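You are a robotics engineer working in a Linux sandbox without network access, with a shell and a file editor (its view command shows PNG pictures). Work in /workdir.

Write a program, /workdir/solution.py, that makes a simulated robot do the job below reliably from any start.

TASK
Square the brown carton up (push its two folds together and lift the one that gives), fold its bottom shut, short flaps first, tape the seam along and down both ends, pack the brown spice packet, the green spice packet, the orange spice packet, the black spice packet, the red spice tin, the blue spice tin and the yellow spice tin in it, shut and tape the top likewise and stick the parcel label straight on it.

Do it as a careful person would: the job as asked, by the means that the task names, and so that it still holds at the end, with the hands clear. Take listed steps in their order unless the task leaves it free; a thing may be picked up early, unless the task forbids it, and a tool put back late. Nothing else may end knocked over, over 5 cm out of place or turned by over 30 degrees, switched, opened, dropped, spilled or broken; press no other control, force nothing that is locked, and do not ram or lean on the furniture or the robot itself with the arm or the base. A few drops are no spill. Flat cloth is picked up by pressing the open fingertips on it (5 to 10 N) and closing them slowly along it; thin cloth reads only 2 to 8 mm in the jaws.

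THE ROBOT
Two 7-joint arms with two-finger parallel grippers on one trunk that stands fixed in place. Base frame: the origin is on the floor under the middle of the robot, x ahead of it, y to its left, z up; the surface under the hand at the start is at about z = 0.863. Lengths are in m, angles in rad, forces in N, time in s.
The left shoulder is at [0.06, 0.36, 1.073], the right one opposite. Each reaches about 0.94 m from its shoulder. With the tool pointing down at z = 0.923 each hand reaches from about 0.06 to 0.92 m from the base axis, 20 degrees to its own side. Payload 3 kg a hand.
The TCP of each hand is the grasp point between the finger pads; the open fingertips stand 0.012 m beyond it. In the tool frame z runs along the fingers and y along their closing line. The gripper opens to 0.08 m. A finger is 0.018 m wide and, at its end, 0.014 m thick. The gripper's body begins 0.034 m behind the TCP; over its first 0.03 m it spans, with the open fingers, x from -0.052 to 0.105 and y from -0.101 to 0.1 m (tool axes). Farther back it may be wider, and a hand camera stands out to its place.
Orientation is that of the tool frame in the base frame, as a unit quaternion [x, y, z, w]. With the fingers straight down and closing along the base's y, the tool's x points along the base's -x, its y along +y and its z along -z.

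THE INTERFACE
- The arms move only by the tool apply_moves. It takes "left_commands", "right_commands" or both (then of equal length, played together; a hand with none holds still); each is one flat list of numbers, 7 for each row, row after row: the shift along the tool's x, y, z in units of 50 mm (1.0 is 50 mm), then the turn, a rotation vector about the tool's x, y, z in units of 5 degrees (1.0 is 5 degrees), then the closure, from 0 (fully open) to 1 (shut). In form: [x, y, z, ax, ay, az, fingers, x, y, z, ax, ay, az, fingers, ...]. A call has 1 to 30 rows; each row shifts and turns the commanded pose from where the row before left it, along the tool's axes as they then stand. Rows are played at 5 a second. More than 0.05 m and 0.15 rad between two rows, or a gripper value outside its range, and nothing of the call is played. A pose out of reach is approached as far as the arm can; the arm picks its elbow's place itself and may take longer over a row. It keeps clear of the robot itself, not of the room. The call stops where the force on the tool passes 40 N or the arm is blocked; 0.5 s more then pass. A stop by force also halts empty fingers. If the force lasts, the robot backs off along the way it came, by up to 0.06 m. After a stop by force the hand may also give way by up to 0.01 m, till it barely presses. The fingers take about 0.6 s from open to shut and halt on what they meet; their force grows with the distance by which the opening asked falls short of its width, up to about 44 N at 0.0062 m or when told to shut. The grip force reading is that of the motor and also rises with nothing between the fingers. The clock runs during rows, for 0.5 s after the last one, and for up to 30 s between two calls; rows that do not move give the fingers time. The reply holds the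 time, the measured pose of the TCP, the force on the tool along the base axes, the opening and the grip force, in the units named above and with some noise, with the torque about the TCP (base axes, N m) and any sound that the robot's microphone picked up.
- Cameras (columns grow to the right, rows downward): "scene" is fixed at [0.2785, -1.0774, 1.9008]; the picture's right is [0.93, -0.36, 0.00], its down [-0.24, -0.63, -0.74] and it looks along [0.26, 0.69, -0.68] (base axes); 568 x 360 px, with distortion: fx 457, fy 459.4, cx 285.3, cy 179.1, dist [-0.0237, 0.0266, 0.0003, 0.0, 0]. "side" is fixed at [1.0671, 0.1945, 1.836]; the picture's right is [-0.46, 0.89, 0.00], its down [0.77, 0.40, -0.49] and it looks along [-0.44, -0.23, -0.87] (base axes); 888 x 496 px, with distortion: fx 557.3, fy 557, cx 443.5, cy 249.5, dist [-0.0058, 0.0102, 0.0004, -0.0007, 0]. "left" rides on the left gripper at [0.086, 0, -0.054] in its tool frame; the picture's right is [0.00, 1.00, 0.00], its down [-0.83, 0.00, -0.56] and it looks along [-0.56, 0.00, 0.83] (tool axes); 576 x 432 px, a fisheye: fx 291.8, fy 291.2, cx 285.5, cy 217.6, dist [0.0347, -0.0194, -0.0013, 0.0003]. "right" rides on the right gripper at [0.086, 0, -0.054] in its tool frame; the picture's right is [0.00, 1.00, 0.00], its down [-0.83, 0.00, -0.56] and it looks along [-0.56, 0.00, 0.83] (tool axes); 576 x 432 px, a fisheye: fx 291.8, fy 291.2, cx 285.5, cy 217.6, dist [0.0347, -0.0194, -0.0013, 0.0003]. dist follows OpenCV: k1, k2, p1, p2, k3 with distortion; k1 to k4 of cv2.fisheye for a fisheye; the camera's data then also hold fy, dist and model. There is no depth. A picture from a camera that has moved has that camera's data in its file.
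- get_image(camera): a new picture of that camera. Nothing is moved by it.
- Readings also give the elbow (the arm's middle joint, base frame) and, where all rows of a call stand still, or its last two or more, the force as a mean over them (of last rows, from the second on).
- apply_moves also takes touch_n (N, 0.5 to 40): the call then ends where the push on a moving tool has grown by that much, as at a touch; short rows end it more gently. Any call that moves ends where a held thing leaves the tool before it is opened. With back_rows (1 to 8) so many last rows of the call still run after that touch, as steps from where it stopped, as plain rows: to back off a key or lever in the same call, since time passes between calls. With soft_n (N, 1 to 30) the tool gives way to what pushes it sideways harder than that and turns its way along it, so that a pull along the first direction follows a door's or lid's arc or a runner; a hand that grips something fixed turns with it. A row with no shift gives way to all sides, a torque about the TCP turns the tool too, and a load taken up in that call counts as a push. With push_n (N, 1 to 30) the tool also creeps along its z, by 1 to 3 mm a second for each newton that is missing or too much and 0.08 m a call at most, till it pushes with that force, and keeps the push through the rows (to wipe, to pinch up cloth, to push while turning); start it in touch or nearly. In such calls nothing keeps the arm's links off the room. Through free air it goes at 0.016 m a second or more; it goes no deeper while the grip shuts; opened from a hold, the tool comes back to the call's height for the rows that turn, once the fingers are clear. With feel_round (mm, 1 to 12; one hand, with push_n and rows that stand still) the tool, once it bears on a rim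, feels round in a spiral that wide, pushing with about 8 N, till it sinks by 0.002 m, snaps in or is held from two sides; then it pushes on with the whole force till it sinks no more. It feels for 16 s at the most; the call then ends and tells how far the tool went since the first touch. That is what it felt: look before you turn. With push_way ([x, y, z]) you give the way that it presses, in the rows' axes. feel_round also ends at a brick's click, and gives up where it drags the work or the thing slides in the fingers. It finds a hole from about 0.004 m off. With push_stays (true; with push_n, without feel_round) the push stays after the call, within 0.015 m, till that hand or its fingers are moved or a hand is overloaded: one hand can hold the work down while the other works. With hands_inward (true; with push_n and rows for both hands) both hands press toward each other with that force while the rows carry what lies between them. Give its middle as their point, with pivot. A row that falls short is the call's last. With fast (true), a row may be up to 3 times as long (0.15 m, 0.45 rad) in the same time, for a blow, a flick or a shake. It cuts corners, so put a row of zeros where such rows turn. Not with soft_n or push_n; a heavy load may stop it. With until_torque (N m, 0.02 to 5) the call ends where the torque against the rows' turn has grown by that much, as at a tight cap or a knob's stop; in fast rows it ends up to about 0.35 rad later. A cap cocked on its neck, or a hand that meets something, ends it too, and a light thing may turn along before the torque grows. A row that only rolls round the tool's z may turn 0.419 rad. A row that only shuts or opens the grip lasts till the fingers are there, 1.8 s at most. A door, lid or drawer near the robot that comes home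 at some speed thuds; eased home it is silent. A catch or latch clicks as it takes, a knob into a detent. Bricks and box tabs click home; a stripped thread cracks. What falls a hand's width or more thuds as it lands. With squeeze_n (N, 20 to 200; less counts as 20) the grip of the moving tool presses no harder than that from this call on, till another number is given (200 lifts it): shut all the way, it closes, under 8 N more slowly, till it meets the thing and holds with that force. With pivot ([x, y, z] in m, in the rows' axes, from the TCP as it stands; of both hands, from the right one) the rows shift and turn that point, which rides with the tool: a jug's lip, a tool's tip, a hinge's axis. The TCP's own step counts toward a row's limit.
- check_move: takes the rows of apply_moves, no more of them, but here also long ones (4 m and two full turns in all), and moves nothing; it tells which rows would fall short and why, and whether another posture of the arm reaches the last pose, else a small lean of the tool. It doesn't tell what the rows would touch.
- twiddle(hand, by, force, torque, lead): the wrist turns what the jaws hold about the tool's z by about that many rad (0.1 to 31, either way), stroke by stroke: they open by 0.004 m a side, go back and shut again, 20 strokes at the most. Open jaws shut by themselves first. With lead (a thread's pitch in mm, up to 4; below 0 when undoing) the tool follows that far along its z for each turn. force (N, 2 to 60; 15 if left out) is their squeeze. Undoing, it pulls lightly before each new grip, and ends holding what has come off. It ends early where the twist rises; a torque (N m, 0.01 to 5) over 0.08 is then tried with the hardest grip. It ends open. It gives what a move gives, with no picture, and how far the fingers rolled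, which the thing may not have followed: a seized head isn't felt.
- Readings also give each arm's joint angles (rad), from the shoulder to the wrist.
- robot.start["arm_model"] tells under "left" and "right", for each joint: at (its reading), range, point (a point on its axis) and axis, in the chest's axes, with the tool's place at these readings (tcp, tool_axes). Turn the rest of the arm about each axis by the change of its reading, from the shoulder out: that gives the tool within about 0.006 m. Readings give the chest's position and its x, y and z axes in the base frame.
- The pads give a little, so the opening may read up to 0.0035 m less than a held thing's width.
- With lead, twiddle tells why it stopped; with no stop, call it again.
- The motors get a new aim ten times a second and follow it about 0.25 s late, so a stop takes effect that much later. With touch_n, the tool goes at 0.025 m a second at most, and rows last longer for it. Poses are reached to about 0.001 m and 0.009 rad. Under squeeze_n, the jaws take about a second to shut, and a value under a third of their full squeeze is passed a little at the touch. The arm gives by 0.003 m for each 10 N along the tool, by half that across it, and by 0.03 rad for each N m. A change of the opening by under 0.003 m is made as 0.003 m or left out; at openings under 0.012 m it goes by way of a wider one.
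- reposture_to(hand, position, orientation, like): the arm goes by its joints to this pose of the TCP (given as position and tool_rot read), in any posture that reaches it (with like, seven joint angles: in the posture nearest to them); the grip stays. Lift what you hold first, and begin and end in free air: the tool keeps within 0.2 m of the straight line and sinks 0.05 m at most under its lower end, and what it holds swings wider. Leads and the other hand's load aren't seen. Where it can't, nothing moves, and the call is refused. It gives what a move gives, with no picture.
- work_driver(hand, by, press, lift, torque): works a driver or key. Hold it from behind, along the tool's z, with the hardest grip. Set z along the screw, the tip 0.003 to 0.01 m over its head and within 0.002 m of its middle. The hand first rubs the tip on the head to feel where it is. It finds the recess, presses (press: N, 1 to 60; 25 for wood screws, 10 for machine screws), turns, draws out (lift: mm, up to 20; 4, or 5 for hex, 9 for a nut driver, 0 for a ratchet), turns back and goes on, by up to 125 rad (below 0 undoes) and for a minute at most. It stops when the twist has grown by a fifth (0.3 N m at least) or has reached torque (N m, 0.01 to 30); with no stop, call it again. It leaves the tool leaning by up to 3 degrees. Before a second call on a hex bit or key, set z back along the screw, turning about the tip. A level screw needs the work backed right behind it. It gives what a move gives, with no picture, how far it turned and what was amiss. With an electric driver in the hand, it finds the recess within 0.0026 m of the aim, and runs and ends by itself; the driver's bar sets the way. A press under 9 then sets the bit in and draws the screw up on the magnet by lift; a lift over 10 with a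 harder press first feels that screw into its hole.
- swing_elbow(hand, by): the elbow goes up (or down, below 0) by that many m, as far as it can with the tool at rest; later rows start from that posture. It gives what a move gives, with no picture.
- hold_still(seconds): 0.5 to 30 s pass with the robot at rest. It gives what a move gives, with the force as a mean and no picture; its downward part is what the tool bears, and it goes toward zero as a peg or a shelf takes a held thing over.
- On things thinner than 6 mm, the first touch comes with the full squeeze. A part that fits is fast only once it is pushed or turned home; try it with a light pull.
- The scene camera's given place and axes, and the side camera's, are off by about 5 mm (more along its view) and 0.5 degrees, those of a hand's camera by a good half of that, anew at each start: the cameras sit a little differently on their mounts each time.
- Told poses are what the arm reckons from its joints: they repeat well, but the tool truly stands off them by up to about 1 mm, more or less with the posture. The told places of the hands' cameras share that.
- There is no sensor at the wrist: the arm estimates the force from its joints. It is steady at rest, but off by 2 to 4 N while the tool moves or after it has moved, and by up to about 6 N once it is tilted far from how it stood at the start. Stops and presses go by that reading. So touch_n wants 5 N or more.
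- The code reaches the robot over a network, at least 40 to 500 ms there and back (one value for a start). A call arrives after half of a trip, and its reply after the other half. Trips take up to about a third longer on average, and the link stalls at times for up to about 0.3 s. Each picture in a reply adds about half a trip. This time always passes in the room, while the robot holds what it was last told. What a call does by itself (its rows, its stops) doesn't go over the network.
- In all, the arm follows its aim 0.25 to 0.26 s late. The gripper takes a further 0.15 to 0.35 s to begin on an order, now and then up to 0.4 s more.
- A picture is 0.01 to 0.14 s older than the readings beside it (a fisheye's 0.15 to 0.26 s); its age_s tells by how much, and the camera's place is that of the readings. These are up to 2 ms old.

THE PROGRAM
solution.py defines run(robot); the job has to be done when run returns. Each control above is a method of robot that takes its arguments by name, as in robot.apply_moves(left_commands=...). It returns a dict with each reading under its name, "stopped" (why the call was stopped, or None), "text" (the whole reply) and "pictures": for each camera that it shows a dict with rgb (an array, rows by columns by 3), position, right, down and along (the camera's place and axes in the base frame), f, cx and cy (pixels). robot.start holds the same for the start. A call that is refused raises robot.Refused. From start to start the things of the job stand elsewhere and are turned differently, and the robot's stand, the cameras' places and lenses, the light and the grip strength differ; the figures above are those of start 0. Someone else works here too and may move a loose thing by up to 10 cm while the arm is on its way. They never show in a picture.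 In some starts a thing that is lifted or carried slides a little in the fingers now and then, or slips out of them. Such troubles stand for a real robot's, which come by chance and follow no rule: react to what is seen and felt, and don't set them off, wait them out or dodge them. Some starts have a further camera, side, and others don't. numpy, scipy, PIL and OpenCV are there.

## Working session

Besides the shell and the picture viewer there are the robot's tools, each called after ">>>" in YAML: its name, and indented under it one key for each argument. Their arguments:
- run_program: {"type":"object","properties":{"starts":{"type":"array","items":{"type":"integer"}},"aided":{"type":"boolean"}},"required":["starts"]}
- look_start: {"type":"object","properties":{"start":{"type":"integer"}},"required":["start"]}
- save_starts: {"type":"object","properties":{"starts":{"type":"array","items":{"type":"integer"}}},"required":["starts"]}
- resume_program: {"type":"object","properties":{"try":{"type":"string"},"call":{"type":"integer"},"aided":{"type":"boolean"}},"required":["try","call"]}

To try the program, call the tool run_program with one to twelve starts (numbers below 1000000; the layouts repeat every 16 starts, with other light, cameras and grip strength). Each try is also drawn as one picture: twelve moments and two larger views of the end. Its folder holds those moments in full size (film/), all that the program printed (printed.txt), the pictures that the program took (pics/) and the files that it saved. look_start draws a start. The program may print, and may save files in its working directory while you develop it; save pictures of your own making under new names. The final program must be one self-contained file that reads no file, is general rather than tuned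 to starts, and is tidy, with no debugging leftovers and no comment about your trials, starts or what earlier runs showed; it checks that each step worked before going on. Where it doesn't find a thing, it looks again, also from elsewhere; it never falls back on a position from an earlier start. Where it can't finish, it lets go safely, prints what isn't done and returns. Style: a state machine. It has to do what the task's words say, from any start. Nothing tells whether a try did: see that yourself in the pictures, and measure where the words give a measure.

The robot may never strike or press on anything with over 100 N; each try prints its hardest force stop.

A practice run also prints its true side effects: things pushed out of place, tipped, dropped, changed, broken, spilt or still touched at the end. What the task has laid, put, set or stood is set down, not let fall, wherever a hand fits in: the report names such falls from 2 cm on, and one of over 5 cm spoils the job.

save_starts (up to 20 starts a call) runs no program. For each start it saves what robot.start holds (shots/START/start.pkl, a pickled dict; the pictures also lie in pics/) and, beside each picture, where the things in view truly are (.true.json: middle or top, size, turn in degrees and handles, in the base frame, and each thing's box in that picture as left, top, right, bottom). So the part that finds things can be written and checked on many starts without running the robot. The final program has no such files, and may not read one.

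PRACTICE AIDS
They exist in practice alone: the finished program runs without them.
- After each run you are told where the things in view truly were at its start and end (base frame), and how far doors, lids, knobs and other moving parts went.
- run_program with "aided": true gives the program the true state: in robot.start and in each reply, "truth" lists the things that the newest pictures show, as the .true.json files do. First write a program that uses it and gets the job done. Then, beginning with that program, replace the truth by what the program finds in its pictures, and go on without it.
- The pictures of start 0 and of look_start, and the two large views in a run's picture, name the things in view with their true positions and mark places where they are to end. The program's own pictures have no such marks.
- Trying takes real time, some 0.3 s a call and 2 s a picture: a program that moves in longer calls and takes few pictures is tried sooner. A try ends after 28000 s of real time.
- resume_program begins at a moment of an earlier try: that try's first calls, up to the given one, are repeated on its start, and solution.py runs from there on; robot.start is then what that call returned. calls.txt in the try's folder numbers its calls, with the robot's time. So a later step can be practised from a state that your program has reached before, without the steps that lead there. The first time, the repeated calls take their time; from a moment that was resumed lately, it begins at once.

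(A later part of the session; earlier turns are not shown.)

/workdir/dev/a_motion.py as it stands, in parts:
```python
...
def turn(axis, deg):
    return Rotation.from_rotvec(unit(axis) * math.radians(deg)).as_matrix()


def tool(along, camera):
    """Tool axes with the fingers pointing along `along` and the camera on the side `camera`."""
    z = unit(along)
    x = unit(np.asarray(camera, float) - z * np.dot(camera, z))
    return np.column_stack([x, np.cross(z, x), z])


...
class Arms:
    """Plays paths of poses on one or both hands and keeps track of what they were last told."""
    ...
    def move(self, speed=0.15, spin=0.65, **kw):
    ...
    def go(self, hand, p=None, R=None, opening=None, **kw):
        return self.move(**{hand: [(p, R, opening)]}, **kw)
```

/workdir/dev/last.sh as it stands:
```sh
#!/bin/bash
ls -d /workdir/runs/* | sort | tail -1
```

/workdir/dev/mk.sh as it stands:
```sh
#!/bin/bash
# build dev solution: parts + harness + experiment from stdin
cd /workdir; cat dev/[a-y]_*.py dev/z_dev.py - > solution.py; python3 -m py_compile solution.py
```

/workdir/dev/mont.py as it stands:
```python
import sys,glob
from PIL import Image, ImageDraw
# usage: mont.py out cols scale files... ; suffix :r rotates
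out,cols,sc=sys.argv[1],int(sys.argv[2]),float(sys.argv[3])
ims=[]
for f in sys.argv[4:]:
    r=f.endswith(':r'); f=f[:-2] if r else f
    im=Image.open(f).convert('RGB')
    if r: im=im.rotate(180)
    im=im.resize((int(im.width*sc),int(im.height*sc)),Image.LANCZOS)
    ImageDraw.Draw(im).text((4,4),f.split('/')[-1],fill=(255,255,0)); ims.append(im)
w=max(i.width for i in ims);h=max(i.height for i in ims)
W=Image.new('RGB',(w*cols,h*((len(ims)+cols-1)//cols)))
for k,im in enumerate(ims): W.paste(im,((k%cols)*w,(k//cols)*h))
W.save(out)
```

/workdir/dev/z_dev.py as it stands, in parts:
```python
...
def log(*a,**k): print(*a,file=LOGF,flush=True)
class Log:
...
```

```bash
cd /workdir; cat $(dev/last.sh)/log.txt | cut -c1-220 | sed 's/ o0.0500//g; s/[a-z]*f=-\?0.0 *//g'
```

```text
#1  t4 L(0.6287,0.2012,0.9134) F(-1.0,-1.0,-0.6) R(0.5430,-0.2405,0.9125) F(0.1,2.7,-0.9) C(0.602,0.064,0.865) y-101 t0 bw=178.0 lw=2.0 
#2  t6 L(0.6289,0.2014,0.8774) F(-1.5,-1.6,-0.9) R(0.5425,-0.2405,0.8781) F(-1.1,0.9,-1.5) C(0.602,0.064,0.865) y-101 t0 bw=178.0 lw=2.0 
#3 img scene C(0.602,0.064,0.865) y-101 t0 bw=178.0 lw=2.0 
#4  t7 L(0.6275,0.1901,0.8775) F(0.6,11.0,0.2) R(0.5453,-0.2284,0.8778) F(-4.2,-14.3,2.2) C(0.603,0.064,0.865) y-101 t0 bw=178.0 lw=2.0 
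#5  t8 L(0.6271,0.1905,0.8794) F(0.7,11.7,-2.7) R(0.5451,-0.2282,0.8791) F(-3.8,-12.1,-0.3) C(0.603,0.064,0.866) y-101 t0 bw=178.0 lw=2.0 
#6  t9 L(0.6271,0.1905,0.8827) F(1.4,12.0,-3.1) R(0.5458,-0.2282,0.8828) F(-5.3,-12.4,-1.5) C(0.603,0.064,0.869) y-101 t1 bw=176.5 lw=3.5 
#7  t10 L(0.6276,0.1901,0.8853) F(0.8,10.4,-2.7) R(0.5454,-0.2282,0.8853) F(-3.8,-10.3,-1.8) C(0.603,0.064,0.869) y-101 t2 bw=173.6 lw=6.4 
#8  t11 L(0.6275,0.1899,0.8851) F(0.6,10.2,-3.2) R(0.5456,-0.2273,0.8966) F(-4.3,-10.0,-1.3) C(0.603,0.064,0.869) y-101 t2 bw=169.8 lw=10.2 
#9  t13 L(0.6269,0.1884,0.8803) F(0.7,8.0,-2.7) R(0.5455,-0.2265,0.9168) F(-3.2,-7.8,-1.9) C(0.602,0.062,0.869) y-101 t1 bw=167.2 lw=12.8 
#10  t14 L(0.6267,0.1870,0.8785) F(0.9,5.8,-2.7) R(0.5460,-0.2252,0.9371) F(-2.4,-5.0,-1.3) C(0.602,0.060,0.874) y-101 t4 bw=167.2 lw=12.8 
#11  t16 L(0.6271,0.1878,0.8782) F(1.5,7.5,-3.6) R(0.5468,-0.2222,0.9503) F(-3.3,-6.4,-0.2) C(0.602,0.062,0.877) y-101 t6 bw=167.2 lw=12.8 
#12  t17 L(0.6261,0.1859,0.8781) F(0.4,3.3,-2.5) R(0.5485,-0.2104,0.9685) F(-4.0,-1.9,-1.7) C(0.601,0.058,0.868) y-101 t1 bw=149.3 lw=30.7 
#13  t18 L(0.6262,0.1857,0.8777) F(0.4,0.4,-2.3) R(0.5525,-0.1911,0.9909) F(-2.1,-3.4,-1.2) C(0.601,0.057,0.866) y-101 t0 bw=135.9 lw=44.1 
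#14  t20 L(0.6262,0.1854,0.8787) F(-0.7,1.0,-2.2) R(0.5567,-0.1689,1.0120) F(-1.9,-2.0,2.9) C(0.601,0.056,0.867) y-101 t1 bw=124.1 lw=55.9 
#15  t21 L(0.6260,0.1849,0.8789) F(-0.5,1.2,-2.5) R(0.5604,-0.1519,1.0226) F(-2.6,-0.9,0.5) C(0.601,0.054,0.868) y-100 t1 bw=116.3 lw=63.7 
#16 img scene C(0.601,0.054,0.868) y-101 t1 bw=116.3 lw=63.7 rw=63.7
#17 img left C(0.601,0.054,0.868) y-101 t1 bw=116.3 lw=63.7 rw=63.7
#18 img right C(0.601,0.054,0.868) y-101 t1 bw=116.3 lw=63.7 rw=63.7
#19  t22 R(0.5571,-0.1681,1.0118) F(-1.1,-1.1,3.3) C(0.601,0.054,0.867) y-101 t1 bw=123.0 lw=57.0 rw=57.0  
#20  t24 R(0.5526,-0.1909,0.9916) F(-1.3,-0.7,0.9) C(0.601,0.055,0.867) y-101 t1 bw=133.4 lw=46.6 rw=46.6  
#21  t25 R(0.5492,-0.2092,0.9689) F(-2.2,-0.6,0.3) C(0.601,0.055,0.867) y-101 t1 bw=143.4 lw=36.6 rw=36.6  
#22  t26 R(0.5465,-0.2228,0.9430) F(-1.6,0.0,-0.6) C(0.601,0.054,0.867) y-101 t1 lw=27.0 rw=27.0  
#23 hold_still t37 L(0.6257,0.1837,0.8792) F(-1.3,-0.9,-1.5) R(0.5464,-0.2231,0.9431) F(-1.4,0.7,-0.5) C(0.601,0.054,0.867) y-101 t1 lw=27.0 rw=27.0  
#24 img scene C(0.601,0.054,0.867) y-101 t1 lw=27.0 rw=27.0
```

```bash
cd /workdir
dev/mk.sh <<'E'
def run(robot):
    r=Log(robot); a=Arms(r); T=0.863
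    c=r.truth['brown carton']; yaw=c['yaw']; e=turn(Z,yaw)@X; f=np.cross(Z,e)
    C=np.array(c['centre']); C[2]=T
    B=C+0.1195*e+0.0035*Z
    RL=tool(-Z,-e); RR=tool(-Z,e)
    def at(ph):
        tau=float(np.interp(ph,[0,45,60,100,130,150],[0,0,10,36,56,70])); h=float(np.interp(ph,[0,55,65,100,130,150],[0.003,0.003,0.012,0.07,0.115,0.14]))
        g=math.asin(h/0.2395); w=math.radians(ph)-g; t=math.radians(tau)
        A=B+0.2395*(-math.cos(g)*e+math.sin(g)*Z); Cc=B+0.171*(math.cos(w)*e+math.sin(w)*Z)
        pl=A-0.012*(math.cos(t)*e+math.sin(t)*Z); pl[2]=max(pl[2],T+0.0145+0.009*math.sin(t))
        return (pl,turn(f,-tau)@RL),(Cc+0.012*e-0.002*Z,RR)
    def path(p0,p1):
        P=[at(x) for x in np.linspace(p0,p1,int(abs(p1-p0)/2.5)+1)[1:]]
        a.move(left=[p[0] for p in P],right=[p[1] for p in P],speed=0.06); log('   phi',p1)
    seq=[62,70,80,90,100,90,80,70,60,50,40,70,100,115,130,120,110,100,90,80,70]
    for p0,p1 in zip(seq,seq[1:]):
        path(p0,p1)
        if p1 in (100,130): r.get_image(camera='scene')
    r.hold_still(seconds=20)
    r.get_image(camera='scene')
E
```

```text
(no output)
```

>>> resume_program:
  try: "runs/007_start12"
  call: 16
  aided: true

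```text
start 12: the program ran to its end; ended at 73 s after 26 calls; force stops 2, the hardest at 55 N; side effects: parcel right is still touched; picture: runs/008_start12/film.png
truly, at the start (base frame, m): brown carton middle [0.602, 0.064, 0.865], turned -101.0 degrees; spice packet middle [0.744, 0.444, 0.882], turned 120.0 degrees; brown carton inside top [0.558, 0.072, 0.951], turned -101.0 degrees; spice packet middle [0.47, 0.273, 0.882], turned -100.0 degrees; spice packet middle [0.468, 0.425, 0.882], turned 10.0 degrees; spice packet middle [0.712, 0.275, 0.882], turned -146.0 degrees; spice tin middle [0.392, 0.135, 0.882], turned -170.0 degrees; spice tin middle [0.362, 0.234, 0.882], turned -122.0 degrees; spice tin middle [0.604, 0.298, 0.882], turned -111.0 degrees; parcel label middle [0.671, -0.505, 0.938], turned -93.0 degrees; brown carton back top flap middle [0.663, -0.12, 0.875], turned to 0.0 degrees (shut 90.0, open 0.0); brown carton back wall middle [0.571, -0.103, 0.875], turned to 178.0 degrees (shut 90.0, open 0.0); brown carton right top flap middle [0.653, -0.154, 0.868], turned to -0.0 degrees (shut 90.0, open 0.0); brown carton front top flap middle [0.694, 0.047, 0.865], turned to 0.0 degrees (shut 90.0, open 0.0); brown carton back bottom flap middle [0.479, -0.086, 0.875], turned to 0.0 degrees (shut 90.0, open 0.0); brown carton left top flap middle [0.697, 0.082, 0.872], turned to 0.0 degrees (shut 90.0, open 0.0)
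truly, at the end (base frame, m): brown carton middle [0.591, 0.0, 0.865], turned -101.0 degrees; spice packet middle [0.744, 0.444, 0.882], turned 120.0 degrees; brown carton inside top [0.547, 0.008, 0.951], turned -101.0 degrees; spice packet middle [0.47, 0.273, 0.882], turned -100.0 degrees; spice packet middle [0.468, 0.425, 0.882], turned 10.0 degrees; spice packet middle [0.712, 0.275, 0.882], turned -146.0 degrees; spice tin middle [0.392, 0.135, 0.882], turned -170.0 degrees; spice tin middle [0.362, 0.234, 0.882], turned -122.0 degrees; spice tin middle [0.604, 0.298, 0.882], turned -111.0 degrees; parcel label middle [0.671, -0.505, 0.938], turned -93.0 degrees; brown carton left wall middle [0.613, 0.119, 0.952], turned to 89.8 degrees (shut 90.0, open 0.0); brown carton right wall middle [0.568, -0.12, 0.952], turned to 89.8 degrees (shut 90.0, open 0.0); brown carton left top flap middle [0.701, 0.103, 0.952], turned to 0.0 degrees (shut 90.0, open 0.0); brown carton left bottom flap middle [0.524, 0.136, 0.952], turned to 0.0 degrees (shut 90.0, open 0.0); brown carton back wall middle [0.591, -0.001, 1.038], turned to 90.2 degrees (shut 90.0, open 0.0); brown carton right top flap middle [0.657, -0.137, 0.951], turned to -0.0 degrees (shut 90.0, open 0.0)
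truly, parts that move: brown carton back top flap turns from 90 (shut) to 0 (open) degrees: 0 at the start, 0 to 0 on the way, 0 at the end; brown carton back wall turns from 90 (shut) to 0 (open) degrees: 178 at the start, 45 to 178 on the way, 90.2 at the end; brown carton right top flap turns from 90 (shut) to 0 (open) degrees: -0 at the start, -0 to -0 on the way, -0 at the end; brown carton front top flap turns from 90 (shut) to 0 (open) degrees: 0 at the start, 0 to 0 on the way, 0 at the end; brown carton back bottom flap turns from 90 (shut) to 0 (open) degrees: 0 at the start, 0 to 0 on the way, 0 at the end; brown carton left top flap turns from 90 (shut) to 0 (open) degrees: 0 at the start, 0 to 0 on the way, 0 at the end; brown carton left wall turns from 90 (shut) to 0 (open) degrees: 2 at the start, 2 to 135 on the way, 89.8 at the end; brown carton left bottom flap turns from 90 (shut) to 0 (open) degrees: 0 at the start, 0 to 0 on the way, 0 at the end
```

```bash
cd /workdir; cat $(dev/last.sh)/log.txt | cut -c1-220 | sed 's/ o0.0500//g; s/[a-z]*f=-\?0.0 *//g; s/[LR]([^)]*)//g' | paste -sd' ' | sed 's/#/\n#/g'
```

```text
#1  t22  F(-0.6,0.5,-2.1)  F(-1.0,-1.6,-0.4) C(0.600,0.051,0.870) y-101 t2 bw=111.0 lw=69.0 rw=69.0      phi 70 
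#2  t23  F(0.4,0.5,-2.5)  F(-1.8,-0.6,-0.9) C(0.600,0.048,0.879) y-101 t7 bw=100.0 lw=80.0 rw=80.0      phi 80 
#3  t25  F(-0.5,-0.9,-2.8)  F(-0.9,-0.7,-1.8) C(0.599,0.045,0.886) y-101 t10 bw=89.4 lw=90.6 rw=90.6      phi 90 
#4  t26  F(-0.9,-0.2,-3.4)  F(-1.7,-0.3,-1.2) C(0.598,0.041,0.895) y-101 t14 bw=78.7 lw=101.3 rw=101.3      phi 100 
#5 img scene C(0.598,0.041,0.895) y-101 t14 bw=78.6 lw=101.4 rw=101.4 
#6  t28  F(-1.5,-2.5,-2.5)  F(-2.0,1.9,-1.8) C(0.598,0.045,0.887) y-101 t10 bw=89.3 lw=90.7 rw=90.7      phi 90 
#7  t29  F(0.0,-0.4,-2.6)  F(-2.5,1.7,-2.2) C(0.600,0.047,0.877) y-101 t6 bw=100.0 lw=80.0 rw=80.0      phi 80 
#8  t30  F(0.6,-0.7,-1.2)  F(-1.6,1.8,0.1) C(0.601,0.051,0.865) y-101 t0 bw=113.4 lw=66.6 rw=66.6      phi 70 
#9  t32  F(0.5,-0.9,-1.5)  F(-0.9,1.0,-0.9) C(0.601,0.051,0.865) y-101 t0 bw=120.4 lw=59.6 rw=59.6      phi 60 
#10  t33  F(-0.7,-0.9,-1.1)  F(-1.2,0.7,-0.5) C(0.601,0.054,0.865) y-101 t0 bw=130.3 lw=49.7 rw=49.7      phi 50 
#11  t34  F(-0.9,-1.4,-1.4)  F(-2.1,2.5,-0.8) C(0.601,0.054,0.865) y-101 t0 bw=140.9 lw=39.1 rw=39.1      phi 40 
#12  t37  F(-0.7,-1.3,-3.9)  F(-0.2,-0.1,-2.3) C(0.601,0.049,0.869) y-101 t2 bw=110.4 lw=69.6 rw=69.6      phi 70 
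#13  t40  F(0.0,1.1,-2.5)  F(-1.8,-3.0,-0.8) C(0.598,0.036,0.866) y-101 t1 bw=89.9 lw=90.1 rw=90.1      phi 100 
#14 img scene C(0.598,0.036,0.866) y-101 t1 bw=89.8 lw=90.2 rw=90.2 
#15  t42  F(0.1,2.9,-2.6)  F(-2.6,-2.7,0.8) C(0.588,-0.010,0.883) y-102 t9 bw=57.3 lw=122.7 rw=122.7      phi 115 
#16  t44  F(1.9,9.5,-0.9)  F(-2.9,-11.7,1.0) C(0.590,0.000,0.901) y-101 t18 bw=45.0 lw=135.0 rw=135.0      phi 130 
#17 img scene C(0.590,0.000,0.901) y-101 t18 bw=45.0 lw=135.0 rw=135.0 
#18  t45  F(-0.6,0.4,0.5)  F(0.0,-2.3,-2.1) C(0.587,-0.006,0.894) y-101 t14 bw=50.5 lw=129.5 rw=129.5      phi 120 
#19  t47  F(-0.5,-1.4,-1.2)  F(-0.4,3.2,7.2) C(0.588,-0.003,0.879) y-101 t7 bw=64.1 lw=115.9 rw=115.9      phi 110 
#20  t48  F(-1.2,-2.4,-0.2)  F(-1.5,5.3,17.6) C(0.588,-0.003,0.865) y-101 t0 bw=76.6 lw=103.4 rw=103.4      phi 100 
#21 img scene C(0.588,-0.003,0.865) y-101 t0 bw=76.6 lw=103.4 rw=103.4 
#22  t50  F(-1.6,-2.2,-0.7)  F(-2.7,5.4,26.4) C(0.588,-0.003,0.865) y-101 t0 bw=82.2 lw=97.8 rw=97.8      phi 90 
#23  t51  F(-1.1,-2.0,-0.8)  F(-0.3,2.5,4.7) C(0.589,-0.002,0.865) y-101 t0 bw=83.6 lw=96.4 rw=96.4 STOP:stopped in row 3 (right han    phi 80 
#24  t52  F(-0.4,-3.4,-1.6)  F(-2.1,1.3,6.2) C(0.591,0.000,0.865) y-101 t0 bw=90.2 lw=89.8 rw=89.8 STOP:stopped in row 4 (right hand    phi 70 
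#25 hold_still t72  F(-0.6,-3.2,-1.9)  F(-3.0,1.5,4.0) C(0.591,0.000,0.865) y-101 t0 bw=90.2 lw=89.8 rw=89.8   
#26 img scene C(0.591,0.000,0.865) y-101 t0 bw=90.2 lw=89.8 rw=89.8
```

```bash
cd /workdir; dev/mk.sh <<'E'
def run(robot):
    r=Log(robot); a=Arms(r); T=0.863
    r.get_image(camera='right')
    for k in range(3): a.go('right',a.aim['right'][0]+0.01*Z,speed=0.02)
    a.go('right',a.aim['right'][0]+0.06*Z,speed=0.05)
    for k in range(3): r.hold_still(seconds=10)
    r.get_image(camera='scene')
E
cat > dev/lg.sh <<'E'
#!/bin/bash
# compact log of a run: lg.sh [run] 
d=${1:-$(/workdir/dev/last.sh)}
cat $d/log.txt | sed 's/[a-z]*f=-\?0.0 *//g; s/ [blr]w=[0-9.]*\( .*[lr]w=\)/\1/; s/ lw=[0-9.]*\( .*rw=\)/\1/' | cut -c1-${W:-230}
E
chmod +x dev/lg.sh
```

```text
(no output)
```

>>> resume_program:
  try: "runs/008_start12"
  call: 26
  aided: true

```text
start 12: the program ran to its end; ended at 70 s after 9 calls; force stops 0; side effects: none; picture: runs/009_start12/film.png
truly, at the start (base frame, m): brown carton middle [0.602, 0.064, 0.865], turned -101.0 degrees; spice packet middle [0.744, 0.444, 0.882], turned 120.0 degrees; brown carton inside top [0.558, 0.072, 0.951], turned -101.0 degrees; spice packet middle [0.47, 0.273, 0.882], turned -100.0 degrees; spice packet middle [0.468, 0.425, 0.882], turned 10.0 degrees; spice packet middle [0.712, 0.275, 0.882], turned -146.0 degrees; spice tin middle [0.392, 0.135, 0.882], turned -170.0 degrees; spice tin middle [0.362, 0.234, 0.882], turned -122.0 degrees; spice tin middle [0.604, 0.298, 0.882], turned -111.0 degrees; parcel label middle [0.671, -0.505, 0.938], turned -93.0 degrees; brown carton back top flap middle [0.663, -0.12, 0.875], turned to 0.0 degrees (shut 90.0, open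 0.0); brown carton back wall middle [0.571, -0.103, 0.875], turned to 178.0 degrees (shut 90.0, open 0.0); brown carton right top flap middle [0.653, -0.154, 0.868], turned to -0.0 degrees (shut 90.0, open 0.0); brown carton front top flap middle [0.694, 0.047, 0.865], turned to 0.0 degrees (shut 90.0, open 0.0); brown carton back bottom flap middle [0.479, -0.086, 0.875], turned to 0.0 degrees (shut 90.0, open 0.0); brown carton left top flap middle [0.697, 0.082, 0.872], turned to 0.0 degrees (shut 90.0, open 0.0)
truly, at the end (base frame, m): brown carton middle [0.601, 0.053, 0.865], turned -101.0 degrees; spice packet middle [0.744, 0.444, 0.882], turned 120.0 degrees; brown carton inside top [0.557, 0.062, 0.951], turned -101.0 degrees; spice packet middle [0.47, 0.273, 0.882], turned -100.0 degrees; spice packet middle [0.468, 0.425, 0.882], turned 10.0 degrees; spice packet middle [0.712, 0.275, 0.882], turned -146.0 degrees; spice tin middle [0.392, 0.135, 0.882], turned -170.0 degrees; spice tin middle [0.362, 0.234, 0.882], turned -122.0 degrees; spice tin middle [0.604, 0.298, 0.882], turned -111.0 degrees; parcel label middle [0.671, -0.505, 0.938], turned -93.0 degrees; brown carton left wall middle [0.611, 0.102, 0.914], turned to 32.3 degrees (shut 90.0, open 0.0); brown carton left bottom flap middle [0.522, 0.119, 0.914], turned to 0.0 degrees (shut 90.0, open 0.0); brown carton left top flap middle [0.699, 0.084, 0.914], turned to 0.0 degrees (shut 90.0, open 0.0); brown carton back wall middle [0.573, -0.088, 0.96], turned to 147.7 degrees (shut 90.0, open 0.0); brown carton front bottom flap middle [0.509, 0.071, 0.865], turned to 0.0 degrees (shut 90.0, open 0.0); brown carton front top flap middle [0.693, 0.035, 0.865], turned to 0.0 degrees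 (shut 90.0, open 0.0)
truly, parts that move: brown carton back top flap turns from 90 (shut) to 0 (open) degrees: 0 at the start, 0 to 0 on the way, 0 at the end; brown carton back wall turns from 90 (shut) to 0 (open) degrees: 178 at the start, 78.6 to 178 on the way, 147.7 at the end; brown carton right top flap turns from 90 (shut) to 0 (open) degrees: -0 at the start, -0 to -0 on the way, -0 at the end; brown carton front top flap turns from 90 (shut) to 0 (open) degrees: 0 at the start, 0 to 0 on the way, 0 at the end; brown carton back bottom flap turns from 90 (shut) to 0 (open) degrees: 0 at the start, 0 to 0 on the way, 0 at the end; brown carton left top flap turns from 90 (shut) to 0 (open) degrees: 0 at the start, 0 to 0 on the way, 0 at the end; brown carton left wall turns from 90 (shut) to 0 (open) degrees: 63.7 at the start, 32.3 to 101.4 on the way, 32.3 at the end; brown carton right wall turns from 90 (shut) to 0 (open) degrees: 63.7 at the start, 32.3 to 101.4 on the way, 32.3 at the end
```

```bash
cd /workdir; dev/lg.sh; wc -l runs/008_start12/calls.txt; head -3 runs/008_start12/calls.txt; python3 dev/mont.py v/a.png 3 1.1 runs/008_start12/pics/*scene.png $(dev/last.sh)/pics/*scene.png
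```

```text
#1 img right C(0.601,0.053,0.865) y-101 t0 rw=49.7
#2  t34 R(0.5548,-0.1832,1.0039) F(-1.6,1.7,-1.4) o0.0500 C(0.601,0.053,0.865) y-101 t0 rw=50.0  
#3  t35 R(0.5548,-0.1833,1.0132) F(-0.5,2.0,-1.3) o0.0500 C(0.601,0.053,0.865) y-101 t0 rw=32.7  
#4  t37 R(0.5541,-0.1833,1.0234) F(-0.8,1.3,-2.4) o0.0500 C(0.601,0.053,0.865) y-101 t0 rw=32.3  
#5  t38 R(0.5546,-0.1833,1.0834) F(-2.1,1.3,-1.9) o0.0500 C(0.601,0.053,0.865) y-101 t0 rw=32.3  
#6 hold_still t49 L(0.6253,0.1824,0.8786) F(-0.8,-1.6,-1.1) o0.0500 R(0.5546,-0.1832,1.0832) F(-2.1,1.3,-1.7) o0.0500 C(0.601,0.053,0.865) y-101 t0 rw=32.3  
#7 hold_still t60 L(0.6253,0.1824,0.8786) F(-0.6,-1.4,-1.1) o0.0500 R(0.5546,-0.1832,1.0832) F(-2.0,1.3,-1.8) o0.0500 C(0.601,0.053,0.865) y-101 t0 rw=32.3  
#8 hold_still t70 L(0.6253,0.1824,0.8786) F(-0.7,-1.4,-1.1) o0.0500 R(0.5546,-0.1832,1.0832) F(-2.1,1.3,-1.7) o0.0500 C(0.601,0.053,0.865) y-101 t0 rw=32.3  
#9 img scene C(0.601,0.053,0.865) y-101 t0 lw=32.3
42 runs/008_start12/calls.txt
1 4.2 s apply_moves
2 5.5 s apply_moves
3 5.6 s get_image
```

View /workdir/v/a.png

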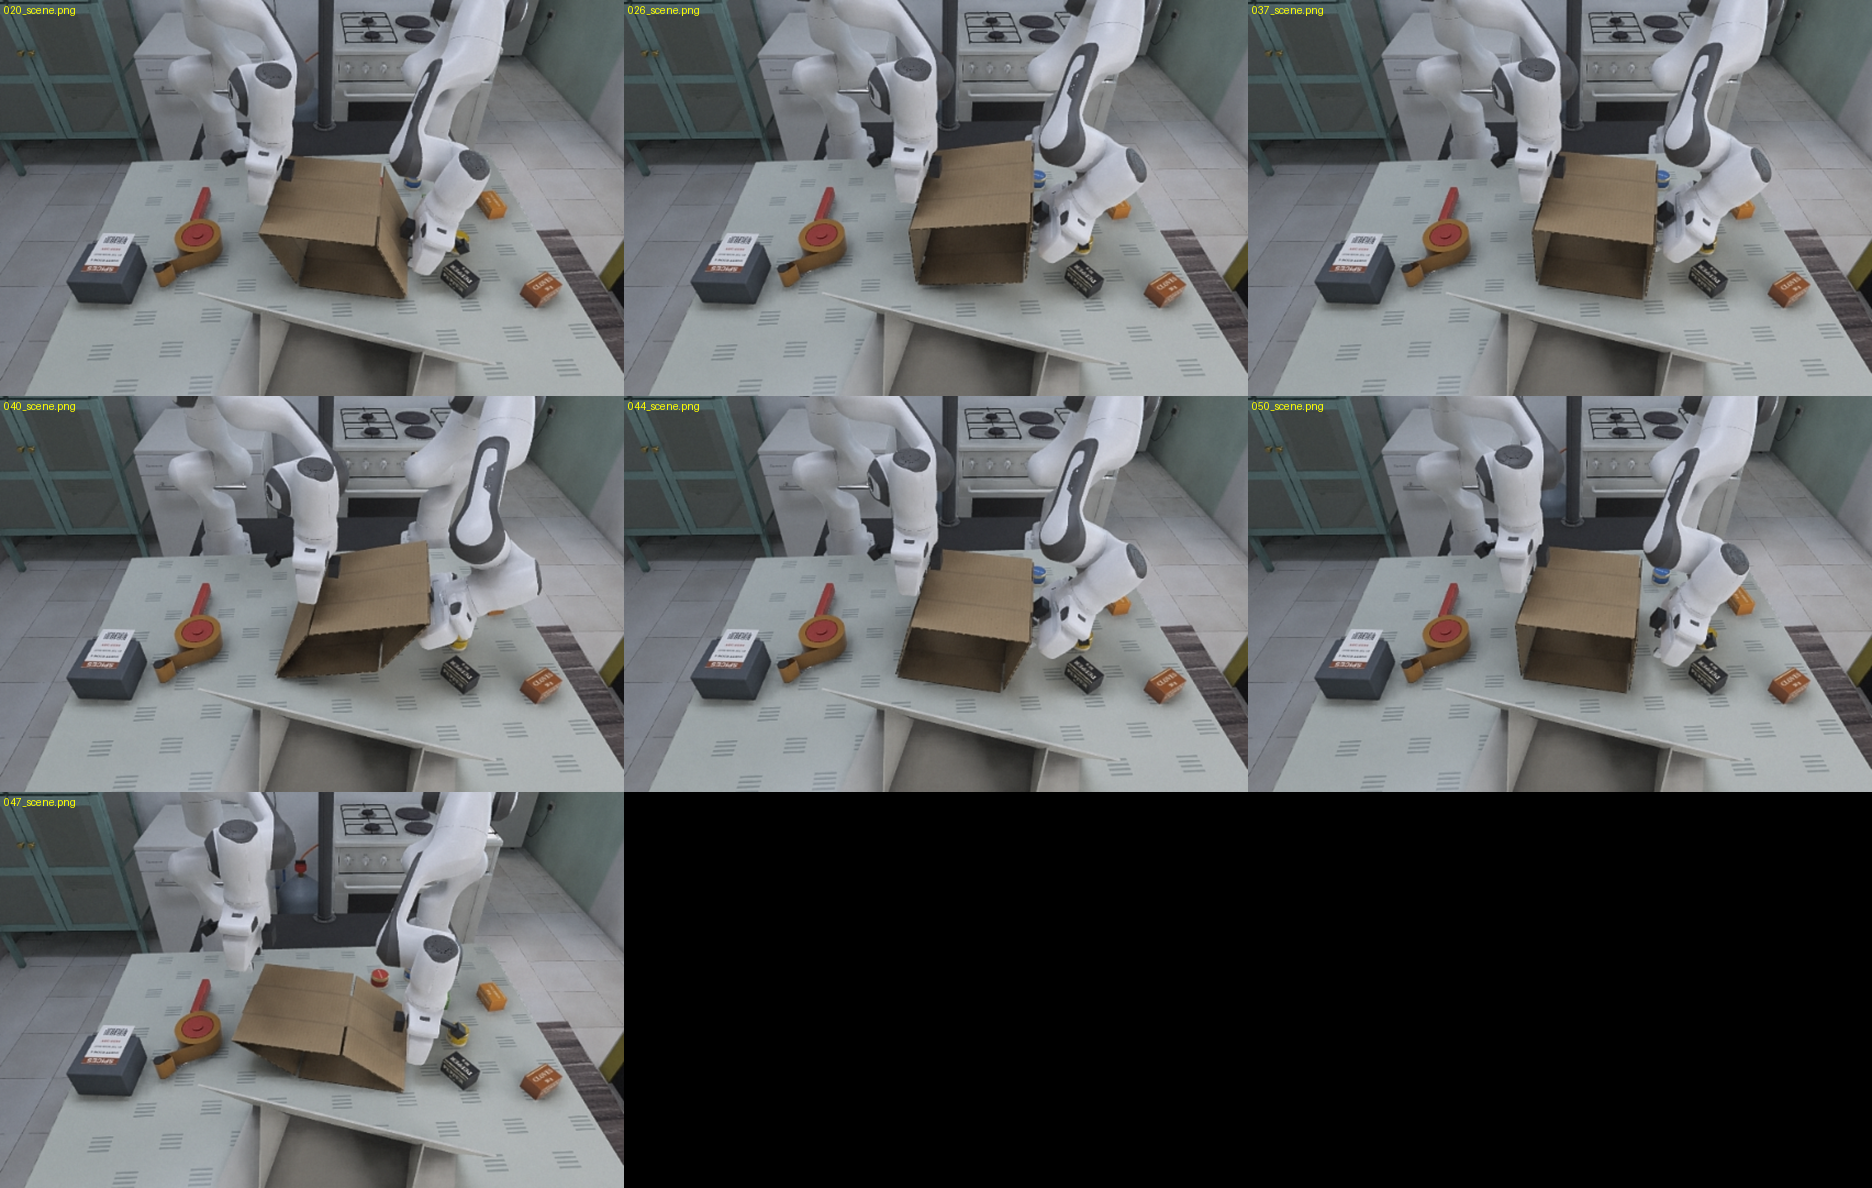

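```bash
cd /workdir; ls; cat dev/a_motion.py; cat dev/z_dev.py; cat dev/mk.sh dev/lg.sh dev/last.sh; ls runs
```

```text
__pycache__
dev
pics
runs
shots
solution.py
start0
v
import math
import numpy as np
import cv2
from scipy.spatial.transform import Rotation

X, Y, Z = np.eye(3)
HANDS = ("left", "right")


def unit(v):
    v = np.asarray(v, float)
    return v / np.linalg.norm(v)


def turn(axis, deg):
    return Rotation.from_rotvec(unit(axis) * math.radians(deg)).as_matrix()


def tool(along, camera):
    """Tool axes with the fingers pointing along `along` and the camera on the side `camera`."""
    z = unit(along)
    x = unit(np.asarray(camera, float) - z * np.dot(camera, z))
    return np.column_stack([x, np.cross(z, x), z])


def down(yaw=0.0, pitch=0.0):
    return turn(Z, yaw) @ turn(Y, -pitch) @ tool(-Z, -X)


class Arms:
    """Plays paths of poses on one or both hands and keeps track of what they were last told."""

    def __init__(self, robot):
        self.robot = robot
        self.last = robot.start
        self.grip = {h: float(np.clip(1 - self.last[h + "_opening"] / 0.08, 0, 1)) for h in HANDS}
        self.aim = {h: self.pose(h) for h in HANDS}

    def pose(self, hand):
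        return np.array(self.last[hand + "_position"], float), Rotation.from_quat(self.last[hand + "_tool_rot"]).as_matrix()

    def force(self, hand):
        return np.array(self.last[hand + "_ft_force"], float)

    def opening(self, hand):
        return self.last[hand + "_opening"]

    def rows(self, paths, speed, spin):
        rows = {h: [] for h in paths}
        for k in range(len(next(iter(paths.values())))):
            legs = {}
            for h, path in paths.items():
                p, R = self.aim[h]
                q, Q = path[k][:2]
                q, Q = (p if q is None else np.asarray(q, float)), (R if Q is None else Q)
                if len(path[k]) > 2 and path[k][2] is not None:
                    self.grip[h] = float(np.clip(1 - path[k][2] / 0.08, 0, 1))
                legs[h] = (R, q - p, Rotation.from_matrix(R.T @ Q).as_rotvec())
                self.aim[h] = (q, Q)
            n = max(1, *(math.ceil(max(np.linalg.norm(d) / speed, np.linalg.norm(w) / spin) * 5 - 1e-6) for _, d, w in legs.values()))
            for h, (R, d, w) in legs.items():
                step = Rotation.from_rotvec(w / n).as_matrix()
                for _ in range(n):
                    rows[h].append([*(R.T @ d / n / 0.05), *(np.degrees(w / n) / 5), self.grip[h]])
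                    R = R @ step
        return rows

    def move(self, speed=0.15, spin=0.65, **kw):
        paths = {h: kw.pop(h) for h in HANDS if h in kw}
        rows = self.rows(paths, speed, spin)
        n = len(next(iter(rows.values())))
        for i in range(0, n, 30):
            self.last = self.robot.apply_moves(**{h + "_commands": [float(x) for r in rows[h][i:i + 30] for x in r] for h in rows}, **kw)
            if self.last["stopped"]:
                break
        for h in rows:
            if self.last["stopped"] or "push_n" in kw or np.linalg.norm(self.pose(h)[0] - self.aim[h][0]) > 0.015:
                self.aim[h] = self.pose(h)
        return self.last

    def go(self, hand, p=None, R=None, opening=None, **kw):
        return self.move(**{hand: [(p, R, opening)]}, **kw)

# ---------------- dev harness ----------------
import pickle, json, time, os
STD=('t:','stops so far','left_','right_','chest','left joints allow','right joints allow')
def f3(v,n=3): return '('+','.join('%.*f'%(n,x) for x in v)+')'
LOGF=open('log.txt','w')
def log(*a,**k): print(*a,file=LOGF,flush=True)
class Log:
    def __init__(s,robot):
        s._r=robot; s.start=robot.start; s.Refused=robot.Refused; s.n=0; s.truth={}; s.take(robot.start); s.quiet=False
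    def take(s,r):
        s.now=r.get('truth',[]) or []
        for t in s.now: s.truth[t['name']]=t
    def brief(s):
        o=[]
        for t in s.now:
            n=t['name'].replace('brown carton','').strip()
            if 'now' in t: o.append('%s=%.1f'%(''.join(w[0] for w in n.split()),t['now']))
            elif n=='': o.append('C%s y%.0f t%.0f'%(f3(t['centre']),t['yaw'],t['tilt']))
        return ' '.join(sorted(o))
    def __getattr__(s,name):
        fn=getattr(s._r,name)
        def call(**kw):
            s.n+=1
            try: r=fn(**kw)
            except s._r.Refused as e:
                log('#%d %s REFUSED %s'%(s.n,name,e)); raise
            if 'truth' in r: s.take(r)
            extra=[l for l in r['text'].split('\n') if not l.startswith(STD) and l!='taken' and l!=r.get('stopped')]
            if name=='get_image':
                if not s.quiet: log('#%d img %s %s'%(s.n,kw['camera'],s.brief()))
                return r
            hs=[h for h in HANDS if h+'_commands' in kw or kw.get('hand')==h] or list(HANDS)
            o='#%d %s t%.0f'%(s.n,'' if name=='apply_moves' else name,r.get('t',0))
            if 'left_position' in r:
                for h in hs: o+=' %s%s F%s o%.4f'%(h[0].upper(),f3(r[h+'_position'],4),f3(r[h+'_ft_force'],1),r[h+'_opening'])
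            if not s.quiet or r.get('stopped'): log(o,s.brief(),'STOP:'+str(r['stopped'])[:110] if r.get('stopped') else '',' | '.join(extra)[:400],flush=True)
            return r
        return call
#!/bin/bash
# build dev solution: parts + harness + experiment from stdin
cd /workdir; cat dev/[a-y]_*.py dev/z_dev.py - > solution.py; python3 -m py_compile solution.py
#!/bin/bash
# compact log of a run: lg.sh [run] 
d=${1:-$(/workdir/dev/last.sh)}
cat $d/log.txt | sed 's/[a-z]*f=-\?0.0 *//g; s/ [blr]w=[0-9.]*\( .*[lr]w=\)/\1/; s/ lw=[0-9.]*\( .*rw=\)/\1/' | cut -c1-${W:-230}
#!/bin/bash
ls -d /workdir/runs/* | sort | tail -1
002_start13
003_start13
004_start12
005_start12
006_start12
007_start12
008_start12
009_start12
```

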